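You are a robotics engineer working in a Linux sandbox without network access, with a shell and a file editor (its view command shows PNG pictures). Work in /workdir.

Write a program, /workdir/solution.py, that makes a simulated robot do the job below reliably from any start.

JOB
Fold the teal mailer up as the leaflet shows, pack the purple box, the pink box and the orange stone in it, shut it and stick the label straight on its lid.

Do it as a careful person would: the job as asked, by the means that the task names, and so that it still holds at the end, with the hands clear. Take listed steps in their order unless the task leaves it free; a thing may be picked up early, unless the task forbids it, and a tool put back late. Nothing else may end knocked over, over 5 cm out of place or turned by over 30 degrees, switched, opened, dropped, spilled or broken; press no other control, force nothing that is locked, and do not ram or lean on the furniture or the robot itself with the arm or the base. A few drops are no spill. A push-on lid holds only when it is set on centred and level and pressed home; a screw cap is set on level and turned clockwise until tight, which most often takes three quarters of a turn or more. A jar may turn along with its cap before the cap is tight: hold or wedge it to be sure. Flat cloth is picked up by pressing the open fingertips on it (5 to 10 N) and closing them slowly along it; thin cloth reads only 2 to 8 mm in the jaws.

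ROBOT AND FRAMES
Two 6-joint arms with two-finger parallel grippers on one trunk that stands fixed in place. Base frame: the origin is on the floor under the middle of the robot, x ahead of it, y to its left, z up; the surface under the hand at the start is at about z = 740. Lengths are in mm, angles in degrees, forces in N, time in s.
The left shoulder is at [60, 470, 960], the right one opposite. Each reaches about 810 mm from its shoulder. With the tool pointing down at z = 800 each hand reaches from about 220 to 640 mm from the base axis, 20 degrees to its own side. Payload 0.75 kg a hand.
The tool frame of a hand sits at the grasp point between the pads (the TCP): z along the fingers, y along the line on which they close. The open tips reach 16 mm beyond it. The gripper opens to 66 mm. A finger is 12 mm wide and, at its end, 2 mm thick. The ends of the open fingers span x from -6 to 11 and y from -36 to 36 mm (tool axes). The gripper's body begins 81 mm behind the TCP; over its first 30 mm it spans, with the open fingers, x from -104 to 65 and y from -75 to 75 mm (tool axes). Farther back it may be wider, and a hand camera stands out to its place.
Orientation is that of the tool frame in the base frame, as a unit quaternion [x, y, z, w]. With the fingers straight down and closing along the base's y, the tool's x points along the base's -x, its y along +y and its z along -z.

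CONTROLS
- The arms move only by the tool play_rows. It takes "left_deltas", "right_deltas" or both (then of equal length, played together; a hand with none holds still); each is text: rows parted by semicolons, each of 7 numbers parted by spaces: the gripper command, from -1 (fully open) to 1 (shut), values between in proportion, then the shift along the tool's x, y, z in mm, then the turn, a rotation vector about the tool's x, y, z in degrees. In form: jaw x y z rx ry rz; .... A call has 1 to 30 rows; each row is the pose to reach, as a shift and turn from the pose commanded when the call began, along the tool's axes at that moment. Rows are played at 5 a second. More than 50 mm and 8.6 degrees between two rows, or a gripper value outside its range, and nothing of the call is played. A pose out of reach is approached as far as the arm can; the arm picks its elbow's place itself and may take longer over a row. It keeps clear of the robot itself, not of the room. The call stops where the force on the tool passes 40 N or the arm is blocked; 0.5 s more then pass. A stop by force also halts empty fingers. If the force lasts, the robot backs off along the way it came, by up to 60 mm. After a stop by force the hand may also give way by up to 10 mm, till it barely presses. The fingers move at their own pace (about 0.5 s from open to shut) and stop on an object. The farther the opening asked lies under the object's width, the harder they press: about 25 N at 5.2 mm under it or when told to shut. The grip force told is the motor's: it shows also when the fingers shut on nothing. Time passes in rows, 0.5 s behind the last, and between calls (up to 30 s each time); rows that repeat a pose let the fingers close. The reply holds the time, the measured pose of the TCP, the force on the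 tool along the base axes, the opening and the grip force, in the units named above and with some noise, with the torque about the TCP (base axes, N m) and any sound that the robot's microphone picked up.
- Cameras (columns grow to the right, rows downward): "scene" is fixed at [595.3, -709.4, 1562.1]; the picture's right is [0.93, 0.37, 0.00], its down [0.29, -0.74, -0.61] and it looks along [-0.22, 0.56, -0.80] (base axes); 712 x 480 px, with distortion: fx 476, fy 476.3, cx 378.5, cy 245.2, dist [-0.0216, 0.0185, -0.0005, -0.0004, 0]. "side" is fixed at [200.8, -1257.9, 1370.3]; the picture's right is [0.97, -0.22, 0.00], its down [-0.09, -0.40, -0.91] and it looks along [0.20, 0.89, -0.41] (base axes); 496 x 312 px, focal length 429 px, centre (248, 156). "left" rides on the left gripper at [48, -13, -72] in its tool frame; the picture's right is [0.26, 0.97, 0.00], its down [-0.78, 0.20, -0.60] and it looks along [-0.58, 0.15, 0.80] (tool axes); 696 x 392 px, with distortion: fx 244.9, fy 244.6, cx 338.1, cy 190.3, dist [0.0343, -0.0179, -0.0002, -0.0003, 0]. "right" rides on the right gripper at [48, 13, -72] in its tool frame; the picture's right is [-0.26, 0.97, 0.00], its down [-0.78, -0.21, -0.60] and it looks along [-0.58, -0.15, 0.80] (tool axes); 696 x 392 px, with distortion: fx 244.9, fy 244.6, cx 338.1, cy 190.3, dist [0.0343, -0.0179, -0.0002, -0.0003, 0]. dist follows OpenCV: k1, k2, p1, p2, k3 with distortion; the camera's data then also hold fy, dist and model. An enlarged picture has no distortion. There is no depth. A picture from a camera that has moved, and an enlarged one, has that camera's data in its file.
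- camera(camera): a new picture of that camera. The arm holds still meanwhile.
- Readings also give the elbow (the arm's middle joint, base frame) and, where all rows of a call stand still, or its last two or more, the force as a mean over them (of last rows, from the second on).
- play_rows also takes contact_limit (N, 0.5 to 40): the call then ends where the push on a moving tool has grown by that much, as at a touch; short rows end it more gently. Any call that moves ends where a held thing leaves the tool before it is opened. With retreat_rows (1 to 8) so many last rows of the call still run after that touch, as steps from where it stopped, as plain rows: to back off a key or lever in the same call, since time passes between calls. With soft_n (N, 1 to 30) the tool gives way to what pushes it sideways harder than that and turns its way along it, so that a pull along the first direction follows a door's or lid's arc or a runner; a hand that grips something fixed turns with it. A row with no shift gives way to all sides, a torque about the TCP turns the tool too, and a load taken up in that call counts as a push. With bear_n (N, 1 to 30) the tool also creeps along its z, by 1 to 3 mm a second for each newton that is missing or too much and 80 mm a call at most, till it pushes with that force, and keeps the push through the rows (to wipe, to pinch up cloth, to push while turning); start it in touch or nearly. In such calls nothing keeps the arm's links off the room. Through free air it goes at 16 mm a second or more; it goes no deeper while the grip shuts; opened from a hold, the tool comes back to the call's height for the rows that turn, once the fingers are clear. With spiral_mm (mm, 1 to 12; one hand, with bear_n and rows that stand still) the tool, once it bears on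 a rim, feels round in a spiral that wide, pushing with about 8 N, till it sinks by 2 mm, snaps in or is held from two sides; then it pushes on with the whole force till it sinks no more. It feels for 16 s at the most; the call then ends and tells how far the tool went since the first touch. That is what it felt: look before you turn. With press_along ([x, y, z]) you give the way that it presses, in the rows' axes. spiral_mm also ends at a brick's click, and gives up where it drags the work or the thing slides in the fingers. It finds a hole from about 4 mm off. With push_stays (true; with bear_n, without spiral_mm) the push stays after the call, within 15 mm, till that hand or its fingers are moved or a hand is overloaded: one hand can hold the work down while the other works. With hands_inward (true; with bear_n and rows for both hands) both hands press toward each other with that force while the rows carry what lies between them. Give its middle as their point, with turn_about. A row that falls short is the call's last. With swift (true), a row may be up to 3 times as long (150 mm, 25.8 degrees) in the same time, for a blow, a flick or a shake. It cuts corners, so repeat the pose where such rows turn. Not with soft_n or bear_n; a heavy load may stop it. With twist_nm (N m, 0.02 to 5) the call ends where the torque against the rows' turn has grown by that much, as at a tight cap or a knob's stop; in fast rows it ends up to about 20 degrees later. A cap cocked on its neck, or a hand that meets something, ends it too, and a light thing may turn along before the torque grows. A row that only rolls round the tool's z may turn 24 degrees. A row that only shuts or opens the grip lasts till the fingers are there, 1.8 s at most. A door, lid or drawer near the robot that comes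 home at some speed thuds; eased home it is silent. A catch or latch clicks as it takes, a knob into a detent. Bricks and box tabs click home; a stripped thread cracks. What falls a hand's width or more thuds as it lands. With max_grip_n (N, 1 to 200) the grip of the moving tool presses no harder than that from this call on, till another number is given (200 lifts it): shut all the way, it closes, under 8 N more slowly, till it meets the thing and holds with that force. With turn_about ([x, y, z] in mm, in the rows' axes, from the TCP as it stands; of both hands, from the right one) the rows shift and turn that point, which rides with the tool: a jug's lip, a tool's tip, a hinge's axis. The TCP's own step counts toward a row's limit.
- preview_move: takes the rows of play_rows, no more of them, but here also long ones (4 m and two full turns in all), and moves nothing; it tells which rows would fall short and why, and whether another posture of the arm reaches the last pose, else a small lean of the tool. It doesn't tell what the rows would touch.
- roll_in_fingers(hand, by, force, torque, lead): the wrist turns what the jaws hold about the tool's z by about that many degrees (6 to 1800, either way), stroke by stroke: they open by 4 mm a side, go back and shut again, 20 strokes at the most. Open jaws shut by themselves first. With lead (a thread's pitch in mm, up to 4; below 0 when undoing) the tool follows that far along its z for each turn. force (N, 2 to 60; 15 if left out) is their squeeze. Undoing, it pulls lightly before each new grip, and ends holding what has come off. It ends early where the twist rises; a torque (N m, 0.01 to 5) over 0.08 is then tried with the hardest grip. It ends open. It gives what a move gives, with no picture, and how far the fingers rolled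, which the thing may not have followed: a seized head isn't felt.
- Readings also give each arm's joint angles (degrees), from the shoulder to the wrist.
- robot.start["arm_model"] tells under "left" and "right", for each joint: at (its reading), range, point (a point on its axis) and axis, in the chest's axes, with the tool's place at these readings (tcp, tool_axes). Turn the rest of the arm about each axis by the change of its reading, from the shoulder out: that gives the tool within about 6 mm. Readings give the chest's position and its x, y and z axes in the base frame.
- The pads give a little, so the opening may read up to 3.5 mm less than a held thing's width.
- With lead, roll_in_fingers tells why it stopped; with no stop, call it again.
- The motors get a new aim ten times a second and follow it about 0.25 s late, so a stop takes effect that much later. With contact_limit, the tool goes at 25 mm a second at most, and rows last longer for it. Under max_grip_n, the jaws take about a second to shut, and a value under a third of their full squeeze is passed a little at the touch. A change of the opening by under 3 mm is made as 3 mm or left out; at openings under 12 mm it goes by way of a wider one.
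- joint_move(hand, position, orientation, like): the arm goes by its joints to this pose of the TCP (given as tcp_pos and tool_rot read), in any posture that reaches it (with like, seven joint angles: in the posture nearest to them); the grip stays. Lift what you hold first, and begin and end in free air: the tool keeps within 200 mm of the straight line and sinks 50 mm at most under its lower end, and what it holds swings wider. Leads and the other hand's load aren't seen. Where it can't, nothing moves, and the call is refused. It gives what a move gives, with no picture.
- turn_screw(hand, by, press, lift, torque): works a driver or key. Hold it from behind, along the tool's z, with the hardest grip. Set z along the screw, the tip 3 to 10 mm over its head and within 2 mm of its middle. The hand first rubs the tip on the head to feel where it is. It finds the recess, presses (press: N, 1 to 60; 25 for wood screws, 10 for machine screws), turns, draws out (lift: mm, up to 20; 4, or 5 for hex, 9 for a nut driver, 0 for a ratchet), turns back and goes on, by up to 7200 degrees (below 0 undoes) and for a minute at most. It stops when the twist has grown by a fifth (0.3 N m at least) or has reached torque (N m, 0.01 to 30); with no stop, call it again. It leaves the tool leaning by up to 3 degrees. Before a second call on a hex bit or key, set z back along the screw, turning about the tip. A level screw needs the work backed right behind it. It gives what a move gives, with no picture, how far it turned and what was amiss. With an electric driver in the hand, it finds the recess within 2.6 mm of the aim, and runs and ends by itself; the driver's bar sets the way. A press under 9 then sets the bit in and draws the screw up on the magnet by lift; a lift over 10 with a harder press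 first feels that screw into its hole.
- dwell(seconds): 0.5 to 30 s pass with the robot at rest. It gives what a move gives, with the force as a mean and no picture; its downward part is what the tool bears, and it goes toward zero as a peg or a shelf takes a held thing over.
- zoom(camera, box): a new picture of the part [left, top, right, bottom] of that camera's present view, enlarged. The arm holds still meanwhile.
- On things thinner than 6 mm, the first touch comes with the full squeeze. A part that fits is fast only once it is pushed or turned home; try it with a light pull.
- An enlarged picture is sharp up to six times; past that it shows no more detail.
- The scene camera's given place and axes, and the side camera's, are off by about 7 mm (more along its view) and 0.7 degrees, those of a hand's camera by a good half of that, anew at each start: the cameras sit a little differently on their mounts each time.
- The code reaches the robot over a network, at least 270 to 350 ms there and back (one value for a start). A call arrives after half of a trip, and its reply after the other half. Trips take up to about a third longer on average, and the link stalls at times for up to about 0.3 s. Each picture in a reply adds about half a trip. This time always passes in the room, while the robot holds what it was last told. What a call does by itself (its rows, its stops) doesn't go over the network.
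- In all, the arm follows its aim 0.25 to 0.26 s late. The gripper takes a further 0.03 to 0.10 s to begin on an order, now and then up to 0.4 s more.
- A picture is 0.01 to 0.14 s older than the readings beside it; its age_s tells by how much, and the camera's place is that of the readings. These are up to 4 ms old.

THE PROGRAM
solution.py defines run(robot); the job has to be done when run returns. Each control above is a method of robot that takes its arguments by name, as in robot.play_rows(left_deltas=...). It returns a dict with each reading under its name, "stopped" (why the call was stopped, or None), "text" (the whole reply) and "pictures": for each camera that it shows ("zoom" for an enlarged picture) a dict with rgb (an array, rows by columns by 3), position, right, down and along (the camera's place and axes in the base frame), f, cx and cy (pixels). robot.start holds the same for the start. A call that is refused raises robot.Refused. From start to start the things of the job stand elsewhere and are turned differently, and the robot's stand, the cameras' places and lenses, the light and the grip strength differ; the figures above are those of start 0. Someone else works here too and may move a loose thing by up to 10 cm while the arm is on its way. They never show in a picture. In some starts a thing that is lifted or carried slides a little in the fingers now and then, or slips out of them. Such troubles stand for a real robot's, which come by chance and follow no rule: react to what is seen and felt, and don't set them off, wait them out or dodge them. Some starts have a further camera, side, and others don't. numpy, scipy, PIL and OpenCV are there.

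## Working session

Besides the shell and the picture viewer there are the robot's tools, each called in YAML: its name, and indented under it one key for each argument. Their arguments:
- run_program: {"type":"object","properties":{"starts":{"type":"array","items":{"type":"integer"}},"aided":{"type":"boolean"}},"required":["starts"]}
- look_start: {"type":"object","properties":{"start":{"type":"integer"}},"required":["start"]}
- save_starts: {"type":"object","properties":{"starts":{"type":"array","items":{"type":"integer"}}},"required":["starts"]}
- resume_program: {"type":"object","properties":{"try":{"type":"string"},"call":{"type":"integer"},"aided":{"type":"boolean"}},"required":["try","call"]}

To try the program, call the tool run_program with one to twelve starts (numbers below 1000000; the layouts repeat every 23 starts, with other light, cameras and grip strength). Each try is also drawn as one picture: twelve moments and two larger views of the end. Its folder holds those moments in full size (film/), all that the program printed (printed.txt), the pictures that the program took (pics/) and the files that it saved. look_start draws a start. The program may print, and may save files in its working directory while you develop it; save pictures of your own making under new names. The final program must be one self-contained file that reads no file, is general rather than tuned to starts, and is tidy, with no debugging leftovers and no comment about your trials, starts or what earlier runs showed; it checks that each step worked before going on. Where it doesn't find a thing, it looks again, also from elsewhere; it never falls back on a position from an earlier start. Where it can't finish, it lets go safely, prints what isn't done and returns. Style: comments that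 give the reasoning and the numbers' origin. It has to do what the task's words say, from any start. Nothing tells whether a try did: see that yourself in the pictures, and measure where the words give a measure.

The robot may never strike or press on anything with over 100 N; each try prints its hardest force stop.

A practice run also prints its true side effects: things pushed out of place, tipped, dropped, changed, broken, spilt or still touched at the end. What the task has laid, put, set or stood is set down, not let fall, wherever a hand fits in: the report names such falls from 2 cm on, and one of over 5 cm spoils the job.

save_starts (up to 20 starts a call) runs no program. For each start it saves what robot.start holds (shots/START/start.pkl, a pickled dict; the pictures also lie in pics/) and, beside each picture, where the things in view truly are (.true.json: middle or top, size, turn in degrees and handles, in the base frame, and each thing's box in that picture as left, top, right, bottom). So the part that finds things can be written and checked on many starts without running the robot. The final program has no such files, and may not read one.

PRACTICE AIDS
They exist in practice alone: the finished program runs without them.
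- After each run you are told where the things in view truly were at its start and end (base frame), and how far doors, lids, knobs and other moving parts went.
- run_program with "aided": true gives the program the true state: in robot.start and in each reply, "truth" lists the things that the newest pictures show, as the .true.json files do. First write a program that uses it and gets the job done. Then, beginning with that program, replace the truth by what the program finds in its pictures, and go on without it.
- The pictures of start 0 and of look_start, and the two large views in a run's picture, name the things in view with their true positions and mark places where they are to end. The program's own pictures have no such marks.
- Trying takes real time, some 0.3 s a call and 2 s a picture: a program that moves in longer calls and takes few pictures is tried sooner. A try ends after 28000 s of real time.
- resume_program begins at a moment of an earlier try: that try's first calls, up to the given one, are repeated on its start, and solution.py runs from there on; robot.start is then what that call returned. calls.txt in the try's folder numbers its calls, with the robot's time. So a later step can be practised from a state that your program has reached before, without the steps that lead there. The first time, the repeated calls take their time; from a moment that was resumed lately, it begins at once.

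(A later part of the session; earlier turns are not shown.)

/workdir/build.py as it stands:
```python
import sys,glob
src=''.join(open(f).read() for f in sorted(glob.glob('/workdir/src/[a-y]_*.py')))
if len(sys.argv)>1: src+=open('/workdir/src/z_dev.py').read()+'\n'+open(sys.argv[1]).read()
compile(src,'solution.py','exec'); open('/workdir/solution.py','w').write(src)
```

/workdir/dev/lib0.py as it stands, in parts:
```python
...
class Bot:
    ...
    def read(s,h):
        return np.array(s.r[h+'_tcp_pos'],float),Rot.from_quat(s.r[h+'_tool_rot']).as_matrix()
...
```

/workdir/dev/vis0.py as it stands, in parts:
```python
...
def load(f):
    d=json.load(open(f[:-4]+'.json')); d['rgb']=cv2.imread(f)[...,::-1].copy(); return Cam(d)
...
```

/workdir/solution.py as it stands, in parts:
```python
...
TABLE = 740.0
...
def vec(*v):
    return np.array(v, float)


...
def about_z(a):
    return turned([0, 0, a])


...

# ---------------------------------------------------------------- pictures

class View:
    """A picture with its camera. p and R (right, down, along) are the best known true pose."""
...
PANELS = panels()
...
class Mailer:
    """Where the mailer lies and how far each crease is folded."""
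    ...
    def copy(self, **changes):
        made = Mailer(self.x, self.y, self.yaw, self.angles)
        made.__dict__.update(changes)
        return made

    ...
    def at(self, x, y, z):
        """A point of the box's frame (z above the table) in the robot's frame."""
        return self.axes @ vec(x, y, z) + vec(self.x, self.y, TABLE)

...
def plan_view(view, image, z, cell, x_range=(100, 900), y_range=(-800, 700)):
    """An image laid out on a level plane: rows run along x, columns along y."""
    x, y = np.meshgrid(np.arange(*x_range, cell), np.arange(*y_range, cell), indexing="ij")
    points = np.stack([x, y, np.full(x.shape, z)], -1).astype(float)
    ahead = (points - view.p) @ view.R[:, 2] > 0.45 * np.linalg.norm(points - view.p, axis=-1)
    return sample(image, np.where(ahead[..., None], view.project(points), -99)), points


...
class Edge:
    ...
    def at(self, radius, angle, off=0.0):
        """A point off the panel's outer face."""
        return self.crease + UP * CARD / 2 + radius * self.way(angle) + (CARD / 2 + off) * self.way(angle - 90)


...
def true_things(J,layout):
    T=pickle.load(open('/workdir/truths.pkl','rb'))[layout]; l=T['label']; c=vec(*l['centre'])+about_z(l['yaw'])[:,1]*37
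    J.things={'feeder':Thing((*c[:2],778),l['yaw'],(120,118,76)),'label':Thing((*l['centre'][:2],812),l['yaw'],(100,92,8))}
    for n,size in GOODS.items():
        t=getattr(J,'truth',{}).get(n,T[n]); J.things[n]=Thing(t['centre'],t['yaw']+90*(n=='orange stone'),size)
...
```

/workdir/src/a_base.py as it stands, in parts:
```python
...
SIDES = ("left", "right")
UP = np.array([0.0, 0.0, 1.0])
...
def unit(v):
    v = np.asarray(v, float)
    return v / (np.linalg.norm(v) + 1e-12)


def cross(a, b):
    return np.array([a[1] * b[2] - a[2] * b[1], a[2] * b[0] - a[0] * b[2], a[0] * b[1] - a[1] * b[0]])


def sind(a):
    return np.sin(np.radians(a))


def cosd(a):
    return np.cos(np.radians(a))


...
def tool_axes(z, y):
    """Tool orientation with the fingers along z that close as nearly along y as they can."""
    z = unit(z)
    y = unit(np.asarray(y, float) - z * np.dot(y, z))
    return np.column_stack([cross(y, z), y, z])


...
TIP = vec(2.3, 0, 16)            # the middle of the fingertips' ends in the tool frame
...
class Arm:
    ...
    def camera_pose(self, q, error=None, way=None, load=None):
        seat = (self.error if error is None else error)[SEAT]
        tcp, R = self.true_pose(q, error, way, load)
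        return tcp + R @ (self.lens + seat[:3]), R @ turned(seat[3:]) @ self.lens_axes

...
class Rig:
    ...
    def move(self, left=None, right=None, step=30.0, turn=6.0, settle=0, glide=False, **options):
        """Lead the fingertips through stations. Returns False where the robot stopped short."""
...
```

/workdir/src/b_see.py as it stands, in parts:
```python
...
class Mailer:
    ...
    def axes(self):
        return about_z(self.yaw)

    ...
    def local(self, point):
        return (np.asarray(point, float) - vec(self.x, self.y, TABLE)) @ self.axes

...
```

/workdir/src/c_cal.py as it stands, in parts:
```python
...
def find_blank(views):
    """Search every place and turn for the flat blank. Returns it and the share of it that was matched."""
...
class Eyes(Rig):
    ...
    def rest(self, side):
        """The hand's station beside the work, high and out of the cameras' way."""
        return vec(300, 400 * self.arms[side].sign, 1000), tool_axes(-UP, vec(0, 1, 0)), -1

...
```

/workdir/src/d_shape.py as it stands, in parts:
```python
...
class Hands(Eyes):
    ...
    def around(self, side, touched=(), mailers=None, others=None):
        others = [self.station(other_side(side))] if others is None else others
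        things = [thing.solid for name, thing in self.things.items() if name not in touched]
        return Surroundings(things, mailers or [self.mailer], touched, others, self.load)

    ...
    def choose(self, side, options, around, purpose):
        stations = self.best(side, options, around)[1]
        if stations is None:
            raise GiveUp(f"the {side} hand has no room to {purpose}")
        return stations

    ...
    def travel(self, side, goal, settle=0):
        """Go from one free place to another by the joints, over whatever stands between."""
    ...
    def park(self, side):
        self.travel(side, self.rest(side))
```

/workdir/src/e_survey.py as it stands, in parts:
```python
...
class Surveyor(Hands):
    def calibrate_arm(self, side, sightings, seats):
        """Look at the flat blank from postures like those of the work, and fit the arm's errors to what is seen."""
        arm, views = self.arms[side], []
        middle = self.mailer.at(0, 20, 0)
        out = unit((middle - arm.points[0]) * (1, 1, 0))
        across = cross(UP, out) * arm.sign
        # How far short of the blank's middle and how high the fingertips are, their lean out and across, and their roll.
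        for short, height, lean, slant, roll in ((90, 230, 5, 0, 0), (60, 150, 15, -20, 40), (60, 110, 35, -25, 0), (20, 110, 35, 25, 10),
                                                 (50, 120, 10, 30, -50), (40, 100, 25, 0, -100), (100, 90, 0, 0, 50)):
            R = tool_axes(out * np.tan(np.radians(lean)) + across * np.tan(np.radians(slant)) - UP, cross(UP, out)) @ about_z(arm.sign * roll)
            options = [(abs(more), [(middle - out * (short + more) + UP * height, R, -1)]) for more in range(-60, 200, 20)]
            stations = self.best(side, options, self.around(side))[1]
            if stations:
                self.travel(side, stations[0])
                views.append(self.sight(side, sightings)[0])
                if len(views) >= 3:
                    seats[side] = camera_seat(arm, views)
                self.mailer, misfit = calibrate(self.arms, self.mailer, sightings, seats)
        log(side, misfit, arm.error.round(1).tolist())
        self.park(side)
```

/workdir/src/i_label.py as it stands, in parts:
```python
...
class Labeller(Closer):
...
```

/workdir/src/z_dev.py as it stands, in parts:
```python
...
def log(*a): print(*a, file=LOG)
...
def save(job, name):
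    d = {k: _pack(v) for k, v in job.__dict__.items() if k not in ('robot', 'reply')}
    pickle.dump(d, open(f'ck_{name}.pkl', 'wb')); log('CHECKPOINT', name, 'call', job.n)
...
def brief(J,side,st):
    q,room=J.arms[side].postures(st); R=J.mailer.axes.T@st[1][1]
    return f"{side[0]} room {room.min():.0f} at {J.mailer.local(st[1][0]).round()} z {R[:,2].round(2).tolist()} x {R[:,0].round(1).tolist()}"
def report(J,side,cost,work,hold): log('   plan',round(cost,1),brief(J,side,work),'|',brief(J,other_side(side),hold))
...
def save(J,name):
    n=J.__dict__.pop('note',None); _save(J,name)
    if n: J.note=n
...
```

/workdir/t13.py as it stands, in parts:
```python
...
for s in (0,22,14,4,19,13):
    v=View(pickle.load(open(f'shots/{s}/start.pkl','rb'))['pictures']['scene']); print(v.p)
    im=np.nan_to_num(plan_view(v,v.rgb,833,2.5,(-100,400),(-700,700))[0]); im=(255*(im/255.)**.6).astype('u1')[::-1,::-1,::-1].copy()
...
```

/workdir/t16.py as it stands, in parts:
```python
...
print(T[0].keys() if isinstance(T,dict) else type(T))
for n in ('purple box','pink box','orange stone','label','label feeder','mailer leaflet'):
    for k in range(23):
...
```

View /workdir/m.png

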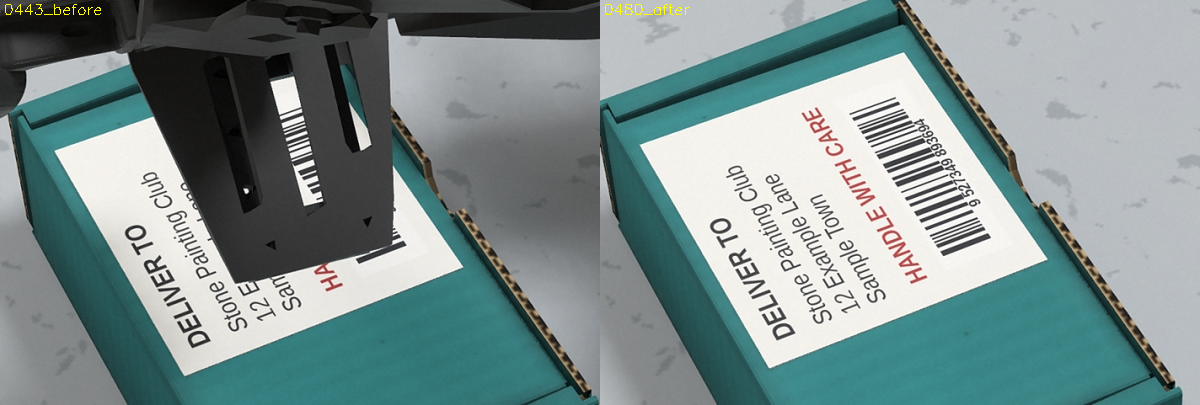

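```bash
cd /workdir && for d in runs/0{09,1?,2[0-7]}_*; do echo "== $d $(wc -l < $d/calls.txt)"; sed -n '/^def run/,$p' $d/solution.py | cut -c1-170 | head -4; done; sed -n '/^def run/,$p' runs/026*/solution.py; cat runs/026*/log.txt | cut -c1-220
```

```text
== runs/009_start22 55
def run(robot):
    J=restore(Eyes,robot,'008_start22/ck_cal.pkl')
    RH=H(J,[-.5,.3,-1],[-1,0,0])
    J.move(right=[F(J,(60,0,100),RH),F(J,(60,0,15),RH)],settle=1); state(J,'right')
== runs/010_start22 63
def run(robot):
    J=restore(Eyes,robot,'008_start22/ck_cal.pkl')
    RH=H(J,[-.5,0,-1],[0,1,0])
    if (J.mailer.axes.T@RH)[0,0]>0: RH=RH@about_z(180)
== runs/011_start22 62
def run(robot):
    J=restore(Eyes,robot,'008_start22/ck_cal.pkl')
    RH=pick(J,'right',(10,50,0),[-.5,0,-1],[0,1,0])
    J.move(right=[F(J,(10,50,100),RH,0,66),F(J,(10,50,15),RH,0,66)],settle=1); state(J,'right')
== runs/012_start22 67
def run(robot):
    J=restore(Eyes,robot,'008_start22/ck_cal.pkl')
    RH=pick(J,'right',(10,0,0),[-.5,0,-1],[0,1,0])
    J.move(right=[F(J,(20,0,100),RH,0,66),F(J,(20,0,15),RH,0,66)],settle=1); state(J,'right')
== runs/013_start22 69
def run(robot):
    J=restore(Eyes,robot,'008_start22/ck_cal.pkl')
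    RH=pick(J,'right',(10,0,0),[-.5,0,-1],[0,1,0])
    J.move(right=[F(J,(20,0,100),RH,0,66),F(J,(20,0,15),RH,0,66)],settle=1)
== runs/014_start22 73
def run(robot):
    J=restore(Eyes,robot,'008_start22/ck_cal.pkl')
    RH=pick(J,'right',(10,0,0),[-.5,0,-1],[0,1,0])
    J.move(right=[F(J,(20,0,100),RH,0,66),F(J,(20,0,15),RH,0,66)],settle=1)
== runs/015_start22 71
def run(robot):
    J=restore(Eyes,robot,'008_start22/ck_cal.pkl')
    RH=pick(J,'right',(10,0,0),[-.5,0,-1],[0,1,0])
    J.move(right=[F(J,(20,0,100),RH,0,66),F(J,(20,0,15),RH,0,66)],settle=1)
== runs/016_start22 94
def run(robot):
    J=restore(Eyes,robot,'015_start22/ck_lifted.pkl'); retruth(J)
    def RR(l): return H(J,[sind(l),0,-cosd(l)],[-1,0,0])
    R=RR(10)
== runs/017_start22 79
def run(robot):
    J=restore(Eyes,robot,'008_start22/ck_cal.pkl')
    RH=pick(J,'right',(10,0,0),[-.5,0,-1],[0,1,0])
    J.move(right=[F(J,(20,0,100),RH,0,66),F(J,(20,0,15),RH,0,66)],settle=1)
== runs/018_start22 74
def run(robot):
    J=restore(Eyes,robot,'008_start22/ck_cal.pkl')
    RH=pick(J,'right',(10,0,0),[-.5,0,-1],[0,1,0])
    J.move(right=[F(J,(20,0,100),RH,0,66),F(J,(20,0,15),RH,0,66)],settle=1)
== runs/019_start22 106
def run(robot):
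    J=restore(Eyes,robot,'008_start22/ck_cal.pkl')
    RH=pick(J,'right',(10,0,0),[-.5,0,-1],[0,1,0])
    J.move(right=[F(J,(20,0,100),RH,0,66),F(J,(20,0,15),RH,0,66)],settle=1)
== runs/020_start22 72
def run(robot):
    J=restore(Eyes,robot,'008_start22/ck_cal.pkl'); D=[]
    def rec(side):
        a=J.arms[side]; t,R,P,A=a.chain(a.q); M=np.array(J.reply[side+'_wrist_torque'])
== runs/021_start22 57
def run(robot):
    J=restore(Eyes,robot,'008_start22/ck_cal.pkl'); D=[]
    def rec(side):
        a=J.arms[side]; t,R,P,A=a.chain(a.q); M=np.array(J.reply[side+'_wrist_torque'])
== runs/022_start22 157
def run(robot):
    J=restore(Eyes,robot,'008_start22/ck_cal.pkl'); D=[]; rng=np.random.default_rng(0)
    for z,y,p in (([.5,0,-1],[0,1,0],(-100,30,80)),([0,0,-1],[1,0,0],(-180,100,80)),([0.1,.5,-1],[1,0,0],(-200,-30,120))):
        st={}
== runs/023_start22 87
def run(robot):
    J=restore(Folder,robot,'008_start22/ck_cal.pkl')
    J.hold_down('right',25,10); st(J,'right','hold')
    rake(J,'left','earL',(-90,74),(-1,0),49.5)
== runs/024_start22 82
def run(robot):
    J=restore(Folder,robot,'008_start22/ck_cal.pkl')
    J.hold_down('right',25,10,14)
    rake(J,'left','earL',(-90,74),(-1,0),49.5,N=7,lean=4)
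== runs/025_start22 57
def run(robot):
    J=restore(Folder,robot,'008_start22/ck_cal.pkl')
    def S(side,m,z):
        s=J.arms[side].sign; R=tool_axes(vec(0.2,-0.55*s,-1),vec(-s*0+1,0,0)*s); 
== runs/026_start22 56
def run(robot):
    J=restore(Folder,robot,'008_start22/ck_cal.pkl')
    def S(side,m,z):
        s=J.arms[side].sign; R=tool_axes(vec(0,-0.45*s,-1),vec(1,0,0))
== runs/027_start22 141
def run(robot):
    J=restore(Folder,robot,'026_start22/ck_placed.pkl'); retruth(J)
    log([a.trail.round(2).tolist() for a in J.arms.values()])
    def fold(side,e,slant,roll,peak):
def run(robot):
    J=restore(Folder,robot,'008_start22/ck_cal.pkl')
    def S(side,m,z):
        s=J.arms[side].sign; R=tool_axes(vec(0,-0.45*s,-1),vec(1,0,0))
        if R[1,0]*s>0: R=R@about_z(180)
        return (m.at(-80*s,0,z),R,1)
    def resync(side):
        a=J.arms[side]; t,R=a.command; before=a.tcp.copy()
        J.call('joint_move',hand=side,position=[float(v) for v in t],orientation=[float(v) for v in Rotation.from_matrix(R).as_quat()]); log('resync',a.tcp-before,a.tcp-t)
    m=J.mailer
    for goal,f in ((m.copy(x=m.x+40),3),(m.copy(x=m.x+40,yaw=m.yaw+20),3),(m.copy(x=m.x+40,y=m.y+40,yaw=-90),5)):
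        m=J.mailer
        J.move(**{s:[S(s,m,80),S(s,m,9)] for s in SIDES})
        J.move(**{s:[S(s,m,9)]*8 for s in SIDES},free=False,bear_n=f); log(txt(J),J.reply['t'])
        for s in SIDES: state(J,s,'press')
        J.move(**{s:[S(s,goal,9)] for s in SIDES},step=2.5,free=False,bear_n=f); log(txt(J),J.reply['t'])
        for s in SIDES: state(J,s,'drag')
        J.move(**{s:[S(s,goal,70)] for s in SIDES},free=False)
        for s in SIDES: resync(s)
        snap(J,'drag','left'); retruth(J); log('goal',goal.x,goal.y,goal.yaw)
    J.move(left=[J.rest('left')],right=[J.rest('right')]); save(J,'placed')
[] 74.6
36 press l tip [-73.5   1.6   6.2] lag [ 6.5  1.6 -2.8] F [-3.3 -1.9  3.2] q [ 48.  38.  98.  36.  28. 111.] o 0.0
36 press r tip [76.8  3.5  6. ] lag [-3.2  3.5 -3. ] F [ 4.  -2.9  3.4] q [ 44.  34. 108.  41.  26.  98.] o 0.0
[] 78.7
37 drag l tip [-74.   36.7   5.4] lag [ 7.1 -3.3 -3.6] F [-4.6 -6.   4.3] q [ 45.  42.  91.  33.  33. 111.] o 0.0
37 drag r tip [74.2 39.4  5.6] lag [-4.7 -0.6 -3.4] F [ 4.  -6.2  5.9] q [ 41.  37. 100.  37.  31. 100.] o 0.0
resync [1.6 5.1 1. ] [ -2.5   2.3 -18.1]
resync [-1.8 -0.9  1.9] [ -3.3  -2.5 -16.2]
41 drag T: [380.0, -21.0, 742.0] -92.0 0 {}
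goal 391.4517310113552 -22.041685409207467 -91.68374617399833
[] 87.3
43 press l tip [-82.6  -3.    4.8] lag [-2.6 -3.  -4.2] F [0.7 0.1 4.9] q [ 45.  40.  94.  32.  33. 111.] o 0.0
43 press r tip [81.7 -2.6  4.8] lag [ 1.7 -2.5 -4.2] F [ 3.  -3.6  5.9] q [ 42.  36. 103.  37.  30. 100.] o 0.0
[] 91.4
44 drag l tip [-72.5 -16.6   4.5] lag [ 1.9 -0.3 -4.5] F [-3.4 -1.7  6.2] q [ 47.  39.  96.  34.  30. 112.] o 0.0
44 drag r tip [77.  33.1  5.3] lag [ 1.4 -6.1 -3.7] F [ 3.6 -7.2  5.4] q [ 39.  40.  95.  34.  35. 102.] o 0.0
resync [ 2.  -0.7 12.4] [ -4.2   3.  -18.2]
resync [-0.1  0.5  0.5] [ -5.7  -6.9 -18.5]
48 drag T: [388.0, -23.0, 742.0] -87.0 0 {}
goal 391.4517310113552 -22.041685409207467 -71.68374617399833
[] 100.0
50 press l tip [-81.6   0.2   5.4] lag [-1.6  0.2 -3.6] F [-5.3 -4.4  7.3] q [ 45.  40.  93.  32.  33. 112.] o 0.0
50 press r tip [81.5 -4.2  4.8] lag [ 1.5 -4.2 -4.2] F [ 3.8 -4.8  7.7] q [ 40.  37. 101.  37.  32. 100.] o 0.0
[] 104.3
51 drag l tip [-99.4   3.6   4.1] lag [21.2 -6.1 -4.9] F [ 6.6  2.5 10. ] q [ 43.  39.  98.  39.  30. 102.] o 0.0
51 drag r tip [48.5  4.4  5.4] lag [ 9.3  3.  -3.6] F [ 4.6 -3.5  4.7] q [ 43.  40.  93.  32.  33. 108.] o 0.0
resync [ 3.2  2.5 18.4] [ -2.3   1.7 -16.4]
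resync [0.5 0.4 0.6] [ -5.9  -6.7 -20.1]
55 drag T: [391.0, -5.0, 742.0] -88.0 0 {}
goal 391.4517310113552 17.958314590792533 -90
CHECKPOINT placed call 56
```

```bash
cd /workdir && python3 build.py && ls shots/0 shots/0/pics && cat > t40.py <<'EOF'
import pickle,sys,glob,json
exec(open('solution.py').read())
T=pickle.load(open('truths.pkl','rb'))
tiles=[]
for s in range(23):
    st=pickle.load(open(f'shots/{s}/start.pkl','rb'))
    v=View(st['pictures']['scene'])
    im,pts=plan_view(v,v.rgb,TABLE,4,(100,1000),(-850,750))
    im=np.nan_to_num(im).astype(np.uint8)[::-1,::-1].copy()
    def px(p): return (int((750-p[1])/4),int((1000-p[0])/4))
    m=Mailer(385,20,-90)
    for n,(_,_,_,o) in PANELS.items(): cv2.polylines(im,[np.array([px(m.at(x,y,0)) for x,y in o])],True,(255,255,0),1)
    l=T[s]['label']; c=vec(*l['centre'])+about_z(l['yaw'])[:,1]*37
    cv2.polylines(im,[np.array([px(c+about_z(l['yaw'])@vec(a*60,b*59,0)) for a,b in ((-1,-1),(1,-1),(1,1),(-1,1))])],True,(255,0,0),1)
    lf=T[s].get('mailer leaflet')
    if lf: cv2.polylines(im,[np.array([px(vec(*lf['centre'])+about_z(lf['yaw'])@vec(a*210,b*96,0)) for a,b in ((-1,-1),(1,-1),(1,1),(-1,1))])],True,(0,0,255),1)
    cv2.putText(im,str(s),(4,16),0,0.6,(255,255,0),2); tiles.append(im)
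    print(s,np.round(v.p),lf and (lf['centre'],lf['yaw'],lf['size']),list(st['pictures']))
tiles.append(np.zeros_like(im))
cv2.imwrite('m.png',np.vstack([np.hstack(tiles[k:k+4]) for k in range(0,24,4)])[...,::-1])
EOF
python3 t40.py
```

```text
shots/0:
pics
start.pkl

shots/0/pics:
000_left.json
000_left.png
000_left.true.json
000_right.json
000_right.png
000_right.true.json
000_scene.json
000_scene.png
000_scene.true.json
000_side.json
000_side.png
000_side.true.json
0 [ 595. -709. 1562.] None ['scene', 'right', 'left', 'side']
1 [-564.  923. 1999.] None ['scene', 'right', 'left', 'side']
2 [  68. -806. 1381.] None ['scene', 'right', 'left', 'side']
3 [-171. -743. 1850.] None ['scene', 'right', 'left', 'side']
4 [-194.  414. 1474.] ([601.0, -383.0, 873.0], -89.0, [420.0, 193.0, 265.0]) ['scene', 'right', 'left', 'side']
5 [ -34. -791. 1951.] None ['scene', 'right', 'left', 'side']
6 [  94. -622. 1941.] None ['scene', 'right', 'left', 'side']
7 [-154. -434. 1587.] None ['scene', 'right', 'left', 'side']
8 [ 182. -771. 1397.] None ['scene', 'right', 'left', 'side']
9 [ -83. -535. 1554.] None ['scene', 'right', 'left', 'side']
10 [ -22. -760. 1957.] None ['scene', 'right', 'left', 'side']
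11 [ 113. -999. 1720.] None ['scene', 'right', 'left', 'side']
12 [ -264. -1027.  2214.] None ['scene', 'right', 'left', 'side']
13 [-570. -928. 2009.] None ['scene', 'right', 'left', 'side']
14 [ 445.  550. 1630.] None ['scene', 'right', 'left', 'side']
15 [ 261. -795. 1447.] None ['scene', 'right', 'left', 'side']
16 [ 183. -681. 1471.] None ['scene', 'right', 'left', 'side']
17 [ -135. -1039.  2123.] None ['scene', 'right', 'left', 'side']
18 [ -37. -822. 1969.] None ['scene', 'right', 'left', 'side']
19 [-244.  604. 1399.] None ['scene', 'right', 'left', 'side']
20 [ 168. -743. 1416.] None ['scene', 'right', 'left', 'side']
21 [-229. -959. 2259.] None ['scene', 'right', 'left', 'side']
22 [ 579.  533. 1460.] None ['scene', 'right', 'left', 'side']
```

View /workdir/m.png

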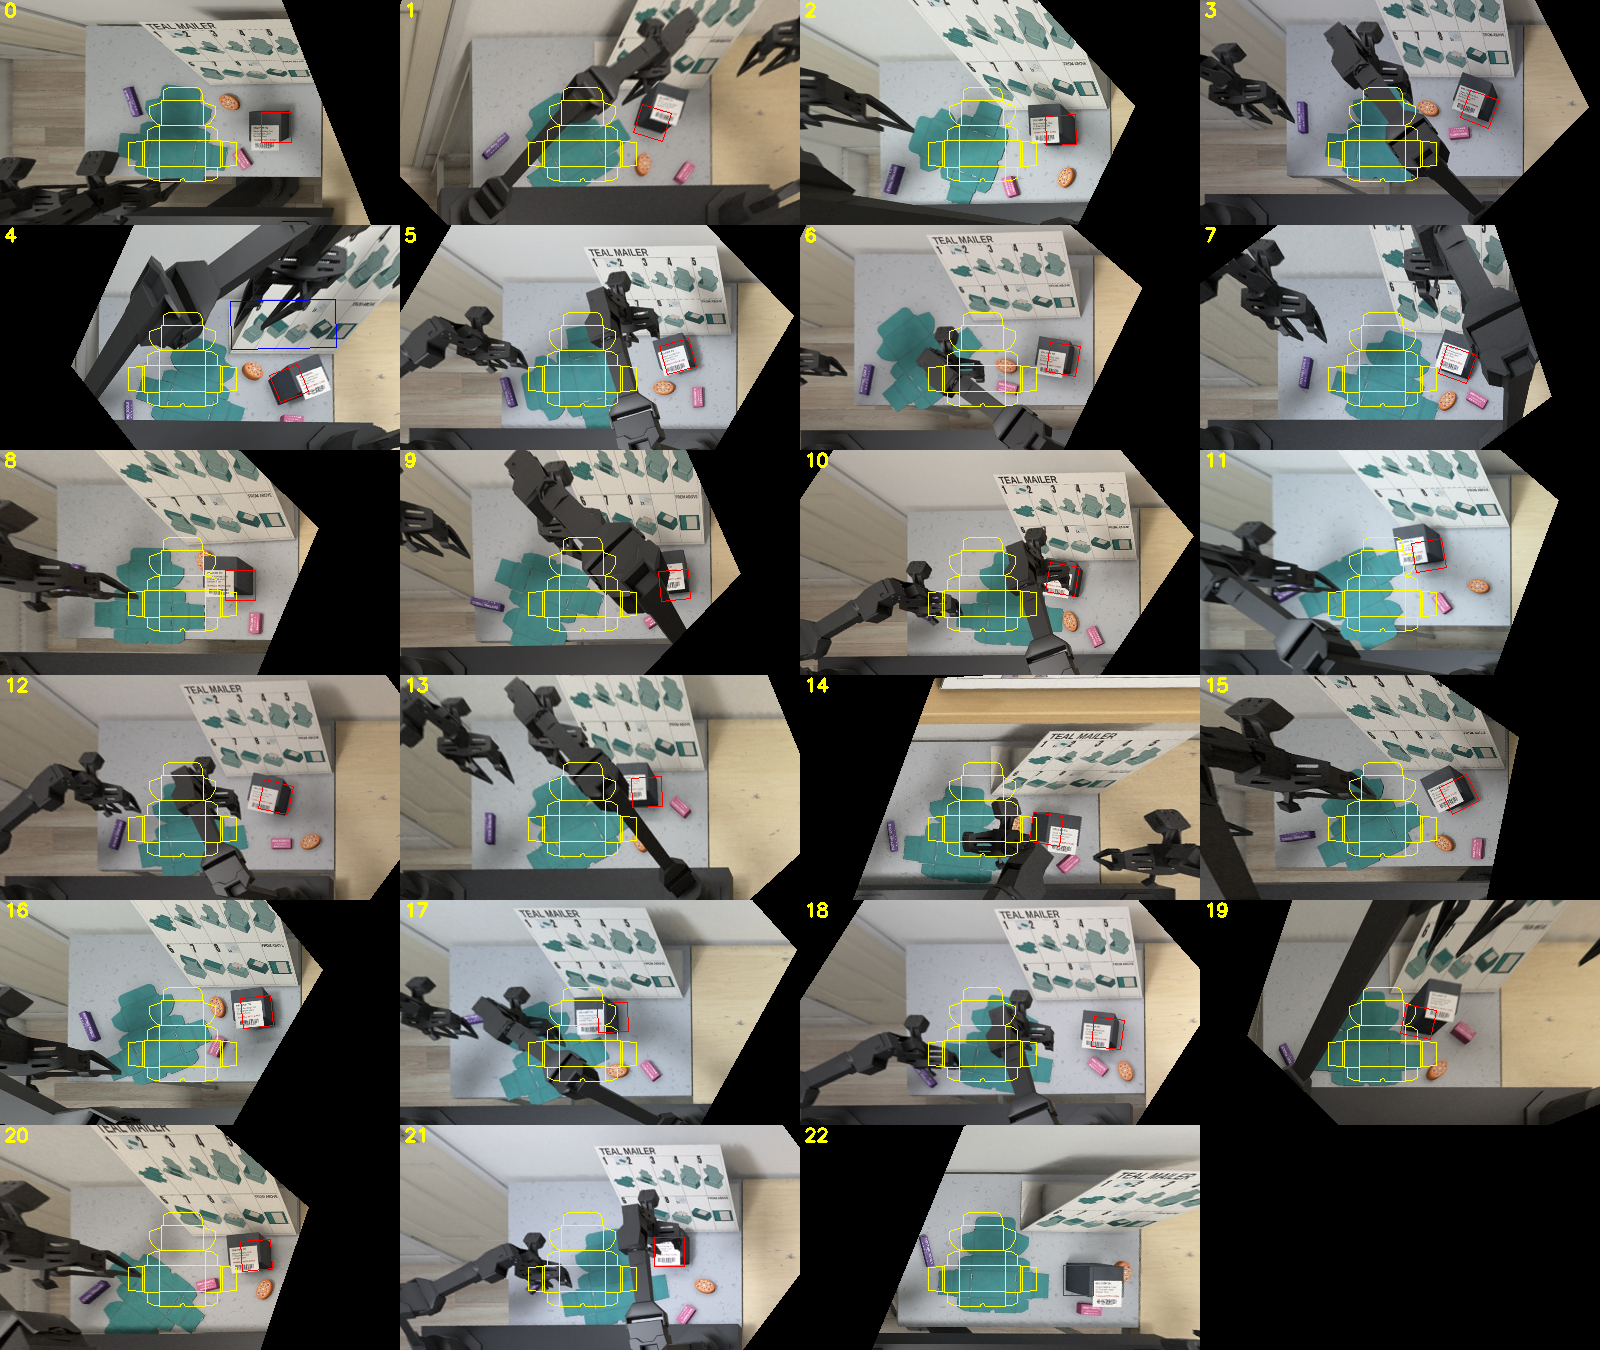

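```bash
cd /workdir && python3 - <<'EOF'
s=open('src/e_survey.py').read()
s=s.replace("""        log(side, misfit, arm.error.round(1).tolist())
        self.park(side)
""","""        log(side, misfit, arm.error.round(1).tolist())

    def peer_ways(self, side, target, distance):
        \"\"\"Ways to look down on a spot, which then shows in the half of the picture that the fingers leave free.\"\"\"
        arm = self.arms[side]
        out = unit((target - arm.points[0]) * (1, 1, 0))
        for lean, roll in itertools.product((0, 15, 30, 45), range(0, 360, 30)):
            R = tool_axes(out * sind(lean) - UP * cosd(lean), cross(UP, out)) @ about_z(roll)
            sight = R @ arm.lens_axes @ vec(0, -sind(12), cosd(12))
            yield 60 * (1 + sight[2]), [(target - distance * sight + R @ (TIP - arm.lens), R, -1)]

    def peer(self, side, target, distance):
        station, = self.choose(side, self.peer_ways(side, target, distance), self.around(side), "look")
        self.travel(side, station)
        return self.look(side)
""")
open('src/e_survey.py','w').write(s)
z=open('src/z_dev.py').read()
z=z.replace("R=J.mailer.axes.T@st[1][1]\n","R=J.mailer.axes.T@st[min(1,len(st)-1)][1]\n").replace("{J.mailer.local(st[1][0]).round()}","{J.mailer.local(st[min(1,len(st)-1)][0]).round()}")
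z+='''
def keep(v): return {k:getattr(v,k) for k in ('rgb','p','R','f','centre','dist')}
def unkeep(d):
    v=View(dict(rgb=d['rgb'],position=d['p'],right=d['R'][:,0],down=d['R'][:,1],along=d['R'][:,2],f=d['f'][0],fy=d['f'][1],cx=d['centre'][0]+.5,cy=d['centre'][1]+.5,dist=d['dist'])); return v
'''
open('src/z_dev.py','w').write(z)
EOF
cat > x.py <<'EOF'
def run(robot):
    t0=time.time()
    J=Labeller(robot); D={}
    J.move(left=[J.rest('left')],right=[J.rest('right')])
    v=J.look('scene'); D['scene']=keep(v)
    J.mailer,share=find_blank([v]); log('blank',J.mailer.x,J.mailer.y,J.mailer.yaw,share)
    S,seats=[],{}
    look=J.look; D['cal']=[]
    def rec(c,box=None):
        v=look(c,box); a=J.arms.get(c); D['cal'].append((c,keep(v),a and (a.q.copy(),a.way.copy()))); return v
    J.look=rec
    for side in SIDES:
        J.calibrate_arm(side,S,seats)
        for y in (120,420): J.peer(side,vec(370,y*J.arms[side].sign,TABLE),420)
        J.park(side); J.look(side)
    del J.look
    for c,k,(q,way) in D['cal']: k['p'],k['R']=J.arms[c].camera_pose(q,way=way)
    m=J.mailer; D['mailer']=(m.x,m.y,m.yaw); D['truth']=getattr(J,'truth',None); log('cal',D['mailer'],len(S),time.time()-t0)
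    pickle.dump(D,open('survey.pkl','wb')); save(J,'cal')
EOF
python3 build.py x.py && python3 dry.py 22 -v; python3 -c "
import pickle;print(pickle.load(open('/workdir/shots/0/start.pkl','rb'))['arm_model']['left']['range'])"
```

```text
dry run ok
blank 365.0 -25.0 -92.0 1.2661089758082749
left [] [0.0, 0.0, 0.0, 0.0, 0.0, 0.0, 0.0, 0.0, 0.0, 0.0, 0.0, 0.0, 0.0, 0.0, 0.0, 0.0, 0.0, 0.0, 0.0, 0.0, 0.0, 0.0, 0.0, 0.0, 0.0, 0.0, 0.0, 0.0, 0.0, 0.0]
   plan look l room 45 at [-151.  -52.  316.] z [0.36, 0.34, -0.87] x [0.9, 0.2, 0.4] gap 46 n 1
   plan look l room 28 at [-416.  -55.  316.] z [0.06, 0.5, -0.87] x [0.6, 0.7, 0.4] gap 46 n 1
right [] [0.0, 0.0, 0.0, 0.0, 0.0, 0.0, 0.0, 0.0, 0.0, 0.0, 0.0, 0.0, 0.0, 0.0, 0.0, 0.0, 0.0, 0.0, 0.0, 0.0, 0.0, 0.0, 0.0, 0.0, 0.0, 0.0, 0.0, 0.0, 0.0, 0.0]
   plan look r room 45 at [104. -44. 316.] z [-0.39, 0.32, -0.87] x [-0.9, 0.1, 0.4] gap 46 n 1
   plan look r room 28 at [369. -27. 316.] z [-0.1, 0.49, -0.87] x [-0.6, 0.6, 0.4] gap 46 n 1
cal (np.float64(365.0), np.float64(-25.0), -92.0) 2 8.243048429489136
CHECKPOINT cal call 44

[[-175.0, 175.0], [-104.0, 70.0], [0.0, 0.0], [2.0, 178.0], [-175.0, 175.0], [-105.0, 126.0], [-175.0, 175.0]]
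```

run_program:
  starts: [23,24,25,26,27,28,29,30,31,32,33,34]
  aided: true

```text
start 23: the program ran to its end; ended at 110 s after 44 calls; force stops 0; side effects: none; picture: runs/081_start23/film.png
truly, at the start (base frame, mm): teal mailer middle [381.0, 49.0, 741.0], turned -97.0 degrees; purple box middle [580.0, 199.0, 748.0], turned 20.0 degrees; teal mailer inside top [385.0, 48.0, 743.0], turned -97.0 degrees; pink box middle [355.0, -234.0, 748.0], turned 34.0 degrees; orange stone middle [581.0, -182.0, 749.0], turned 150.0 degrees; label middle [453.0, -355.0, 815.0], turned -90.0 degrees; teal mailer front wall middle [301.0, 59.0, 741.0], turned to -0.0 degrees (shut 90.0, open 0.0); teal mailer left front ear middle [316.0, 171.0, 741.0], turned to -0.0 degrees (shut 90.0, open 0.0); teal mailer left outer wall middle [397.0, 170.0, 741.0], turned to -0.0 degrees (shut 90.0, open 0.0); teal mailer back wall middle [462.0, 38.0, 741.0], turned to -0.0 degrees (shut 90.0, open 0.0); teal mailer left wall top middle [401.0, 202.0, 741.0], turned to 0.0 degrees (shut 90.0, open 0.0); teal mailer right front ear middle [287.0, -53.0, 741.0], turned to -0.0 degrees (shut 90.0, open 0.0); teal mailer left back ear middle [475.0, 150.0, 741.0], turned to 0.0 degrees (shut 90.0, open 0.0); teal mailer right outer wall middle [365.0, -73.0, 741.0], turned to -0.0 degrees (shut 90.0, open 0.0); teal mailer left inner wall middle [405.0, 234.0, 741.0], turned to 0.0 degrees (shut 90.0, open 0.0); teal mailer right back ear middle [446.0, -73.0, 741.0], turned to 0.0 degrees (shut 90.0, open 0.0)
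truly, at the end (base frame, mm): teal mailer middle [381.0, 49.0, 741.0], turned -97.0 degrees; purple box middle [580.0, 199.0, 748.0], turned 20.0 degrees; teal mailer inside top [385.0, 48.0, 743.0], turned -97.0 degrees; pink box middle [355.0, -234.0, 748.0], turned 34.0 degrees; orange stone middle [581.0, -182.0, 749.0], turned 150.0 degrees; label middle [453.0, -355.0, 815.0], turned -90.0 degrees; label feeder middle [490.0, -355.0, 777.0], turned -90.0 degrees; teal mailer left inner wall middle [405.0, 234.0, 741.0], turned to 0.0 degrees (shut 90.0, open 0.0); teal mailer left wall top middle [401.0, 202.0, 741.0], turned to 0.0 degrees (shut 90.0, open 0.0); teal mailer left front ear middle [316.0, 171.0, 741.0], turned to -0.0 degrees (shut 90.0, open 0.0); teal mailer left outer wall middle [397.0, 170.0, 741.0], turned to -0.0 degrees (shut 90.0, open 0.0); teal mailer right inner wall middle [357.0, -136.0, 741.0], turned to 0.0 degrees (shut 90.0, open 0.0); teal mailer right wall top middle [361.0, -105.0, 741.0], turned to 0.0 degrees (shut 90.0, open 0.0); teal mailer left back ear middle [475.0, 150.0, 741.0], turned to 0.0 degrees (shut 90.0, open 0.0); teal mailer right outer wall middle [365.0, -73.0, 741.0], turned to -0.0 degrees (shut 90.0, open 0.0); teal mailer right front ear middle [287.0, -53.0, 741.0], turned to -0.0 degrees (shut 90.0, open 0.0)
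truly, parts that move: teal mailer front wall turns from 90 (shut) to 0 (open) degrees: -0 at the start, -0 to -0 on the way, -0 at the end; teal mailer left front ear turns from 90 (shut) to 0 (open) degrees: -0 at the start, -0 to -0 on the way, -0 at the end; teal mailer left outer wall turns from 90 (shut) to 0 (open) degrees: -0 at the start, -0 to -0 on the way, -0 at the end; teal mailer back wall turns from 90 (shut) to 0 (open) degrees: -0 at the start, -0 to -0 on the way, -0 at the end; teal mailer left wall top turns from 90 (shut) to 0 (open) degrees: 0 at the start, 0 to 0 on the way, 0 at the end; teal mailer right front ear turns from 90 (shut) to 0 (open) degrees: -0 at the start, -0 to -0 on the way, -0 at the end; teal mailer left back ear turns from 90 (shut) to 0 (open) degrees: 0 at the start, 0 to 0 on the way, 0 at the end; teal mailer right outer wall turns from 90 (shut) to 0 (open) degrees: -0 at the start, -0 to -0 on the way, -0 at the end

start 24: the program ran to its end; ended at 111 s after 44 calls; force stops 0; side effects: none; picture: runs/081_start24/film.png
truly, at the start (base frame, mm): teal mailer middle [351.0, 30.0, 741.0], turned -58.0 degrees; purple box middle [395.0, 362.0, 748.0], turned -48.0 degrees; teal mailer inside top [354.0, 32.0, 743.0], turned -58.0 degrees; pink box middle [281.0, -380.0, 748.0], turned -35.0 degrees; orange stone middle [314.0, -218.0, 749.0], turned 92.0 degrees; label middle [472.0, -249.0, 815.0], turned -108.0 degrees; teal mailer back wall middle [421.0, 73.0, 741.0], turned to -0.0 degrees (shut 90.0, open 0.0); teal mailer left outer wall middle [287.0, 135.0, 741.0], turned to -0.0 degrees (shut 90.0, open 0.0); teal mailer left back ear middle [360.0, 168.0, 741.0], turned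 to 0.0 degrees (shut 90.0, open 0.0); teal mailer front wall middle [282.0, -12.0, 741.0], turned to -0.0 degrees (shut 90.0, open 0.0); teal mailer left wall top middle [270.0, 162.0, 741.0], turned to 0.0 degrees (shut 90.0, open 0.0); teal mailer left front ear middle [224.0, 84.0, 741.0], turned to -0.0 degrees (shut 90.0, open 0.0); teal mailer lid middle [489.0, 115.0, 741.0], turned to -0.0 degrees (shut 90.0, open 0.0); teal mailer left inner wall middle [253.0, 189.0, 741.0], turned to 0.0 degrees (shut 90.0, open 0.0); teal mailer right outer wall middle [415.0, -74.0, 741.0], turned to -0.0 degrees (shut 90.0, open 0.0); teal mailer right back ear middle [478.0, -24.0, 741.0], turned to 0.0 degrees (shut 90.0, open 0.0)
truly, at the end (base frame, mm): teal mailer middle [351.0, 30.0, 741.0], turned -58.0 degrees; purple box middle [395.0, 362.0, 748.0], turned -48.0 degrees; teal mailer inside top [354.0, 32.0, 743.0], turned -58.0 degrees; pink box middle [281.0, -380.0, 748.0], turned -35.0 degrees; orange stone middle [314.0, -218.0, 749.0], turned 92.0 degrees; label middle [472.0, -249.0, 815.0], turned -108.0 degrees; label feeder middle [507.0, -260.0, 777.0], turned -108.0 degrees; teal mailer left inner wall middle [253.0, 189.0, 741.0], turned to 0.0 degrees (shut 90.0, open 0.0); teal mailer left lid wing middle [435.0, 203.0, 741.0], turned to 0.0 degrees (shut 90.0, open 0.0); teal mailer left back ear middle [360.0, 168.0, 741.0], turned to 0.0 degrees (shut 90.0, open 0.0); teal mailer left wall top middle [270.0, 162.0, 741.0], turned to 0.0 degrees (shut 90.0, open 0.0); teal mailer left outer wall middle [287.0, 135.0, 741.0], turned to -0.0 degrees (shut 90.0, open 0.0); teal mailer right front ear middle [342.0, -108.0, 741.0], turned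 to -0.0 degrees (shut 90.0, open 0.0); teal mailer right inner wall middle [449.0, -129.0, 741.0], turned to 0.0 degrees (shut 90.0, open 0.0); teal mailer right wall top middle [432.0, -102.0, 741.0], turned to 0.0 degrees (shut 90.0, open 0.0); teal mailer left front ear middle [224.0, 84.0, 741.0], turned to -0.0 degrees (shut 90.0, open 0.0)
truly, parts that move: teal mailer back wall turns from 90 (shut) to 0 (open) degrees: -0 at the start, -0 to -0 on the way, -0 at the end; teal mailer left outer wall turns from 90 (shut) to 0 (open) degrees: -0 at the start, -0 to -0 on the way, -0 at the end; teal mailer left back ear turns from 90 (shut) to 0 (open) degrees: 0 at the start, 0 to 0 on the way, 0 at the end; teal mailer front wall turns from 90 (shut) to 0 (open) degrees: -0 at the start, -0 to -0 on the way, -0 at the end; teal mailer left wall top turns from 90 (shut) to 0 (open) degrees: 0 at the start, 0 to 0 on the way, 0 at the end; teal mailer left front ear turns from 90 (shut) to 0 (open) degrees: -0 at the start, -0 to -0 on the way, -0 at the end; teal mailer lid turns from 90 (shut) to 0 (open) degrees: -0 at the start, -0 to -0 on the way, -0 at the end; teal mailer left inner wall turns from 90 (shut) to 0 (open) degrees: 0 at the start, 0 to 0 on the way, 0 at the end

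start 25: the program ran to its end; ended at 112 s after 44 calls; force stops 0; side effects: none; picture: runs/081_start25/film.png
truly, at the start (base frame, mm): teal mailer middle [399.0, 59.0, 741.0], turned -20.0 degrees; purple box middle [297.0, 378.0, 748.0], turned 162.0 degrees; teal mailer inside top [400.0, 63.0, 743.0], turned -20.0 degrees; pink box middle [260.0, -95.0, 748.0], turned 17.0 degrees; orange stone middle [294.0, -320.0, 749.0], turned 62.0 degrees; label middle [442.0, -296.0, 815.0], turned -88.0 degrees; teal mailer left outer wall middle [284.0, 102.0, 741.0], turned to -0.0 degrees (shut 90.0, open 0.0); teal mailer left back ear middle [320.0, 174.0, 741.0], turned to 0.0 degrees (shut 90.0, open 0.0); teal mailer left wall top middle [253.0, 113.0, 741.0], turned to 0.0 degrees (shut 90.0, open 0.0); teal mailer back wall middle [427.0, 136.0, 741.0], turned to -0.0 degrees (shut 90.0, open 0.0); teal mailer left front ear middle [265.0, 23.0, 741.0], turned to -0.0 degrees (shut 90.0, open 0.0); teal mailer front wall middle [371.0, -17.0, 741.0], turned to -0.0 degrees (shut 90.0, open 0.0); teal mailer left inner wall middle [224.0, 124.0, 741.0], turned to 0.0 degrees (shut 90.0, open 0.0); teal mailer left lid wing middle [358.0, 247.0, 741.0], turned to 0.0 degrees (shut 90.0, open 0.0); teal mailer lid middle [454.0, 211.0, 741.0], turned to -0.0 degrees (shut 90.0, open 0.0); teal mailer right outer wall middle [514.0, 17.0, 741.0], turned to -0.0 degrees (shut 90.0, open 0.0)
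truly, at the end (base frame, mm): teal mailer middle [399.0, 59.0, 741.0], turned -20.0 degrees; purple box middle [297.0, 378.0, 748.0], turned 162.0 degrees; teal mailer inside top [400.0, 63.0, 743.0], turned -20.0 degrees; pink box middle [260.0, -95.0, 748.0], turned 17.0 degrees; orange stone middle [294.0, -320.0, 749.0], turned 62.0 degrees; label middle [442.0, -296.0, 815.0], turned -88.0 degrees; teal mailer left lid wing middle [358.0, 247.0, 741.0], turned to 0.0 degrees (shut 90.0, open 0.0); label feeder middle [479.0, -294.0, 777.0], turned -88.0 degrees; teal mailer tuck flap middle [481.0, 283.0, 741.0], turned to -0.0 degrees (shut 90.0, open 0.0); teal mailer left back ear middle [320.0, 174.0, 741.0], turned to 0.0 degrees (shut 90.0, open 0.0); teal mailer lid middle [454.0, 211.0, 741.0], turned to -0.0 degrees (shut 90.0, open 0.0); teal mailer left inner wall middle [224.0, 124.0, 741.0], turned to 0.0 degrees (shut 90.0, open 0.0); teal mailer left wall top middle [253.0, 113.0, 741.0], turned to 0.0 degrees (shut 90.0, open 0.0); teal mailer back wall middle [427.0, 136.0, 741.0], turned to -0.0 degrees (shut 90.0, open 0.0); teal mailer left outer wall middle [284.0, 102.0, 741.0], turned to -0.0 degrees (shut 90.0, open 0.0); teal mailer right lid wing middle [551.0, 176.0, 741.0], turned to 0.0 degrees (shut 90.0, open 0.0)
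truly, parts that move: teal mailer left outer wall turns from 90 (shut) to 0 (open) degrees: -0 at the start, -0 to -0 on the way, -0 at the end; teal mailer left back ear turns from 90 (shut) to 0 (open) degrees: 0 at the start, 0 to 0 on the way, 0 at the end; teal mailer left wall top turns from 90 (shut) to 0 (open) degrees: 0 at the start, 0 to 0 on the way, 0 at the end; teal mailer back wall turns from 90 (shut) to 0 (open) degrees: -0 at the start, -0 to -0 on the way, -0 at the end; teal mailer left front ear turns from 90 (shut) to 0 (open) degrees: -0 at the start, -0 to -0 on the way, -0 at the end; teal mailer front wall turns from 90 (shut) to 0 (open) degrees: -0 at the start, -0 to -0 on the way, -0 at the end; teal mailer left inner wall turns from 90 (shut) to 0 (open) degrees: 0 at the start, 0 to 0 on the way, 0 at the end; teal mailer left lid wing turns from 90 (shut) to 0 (open) degrees: 0 at the start, 0 to 0 on the way, 0 at the end

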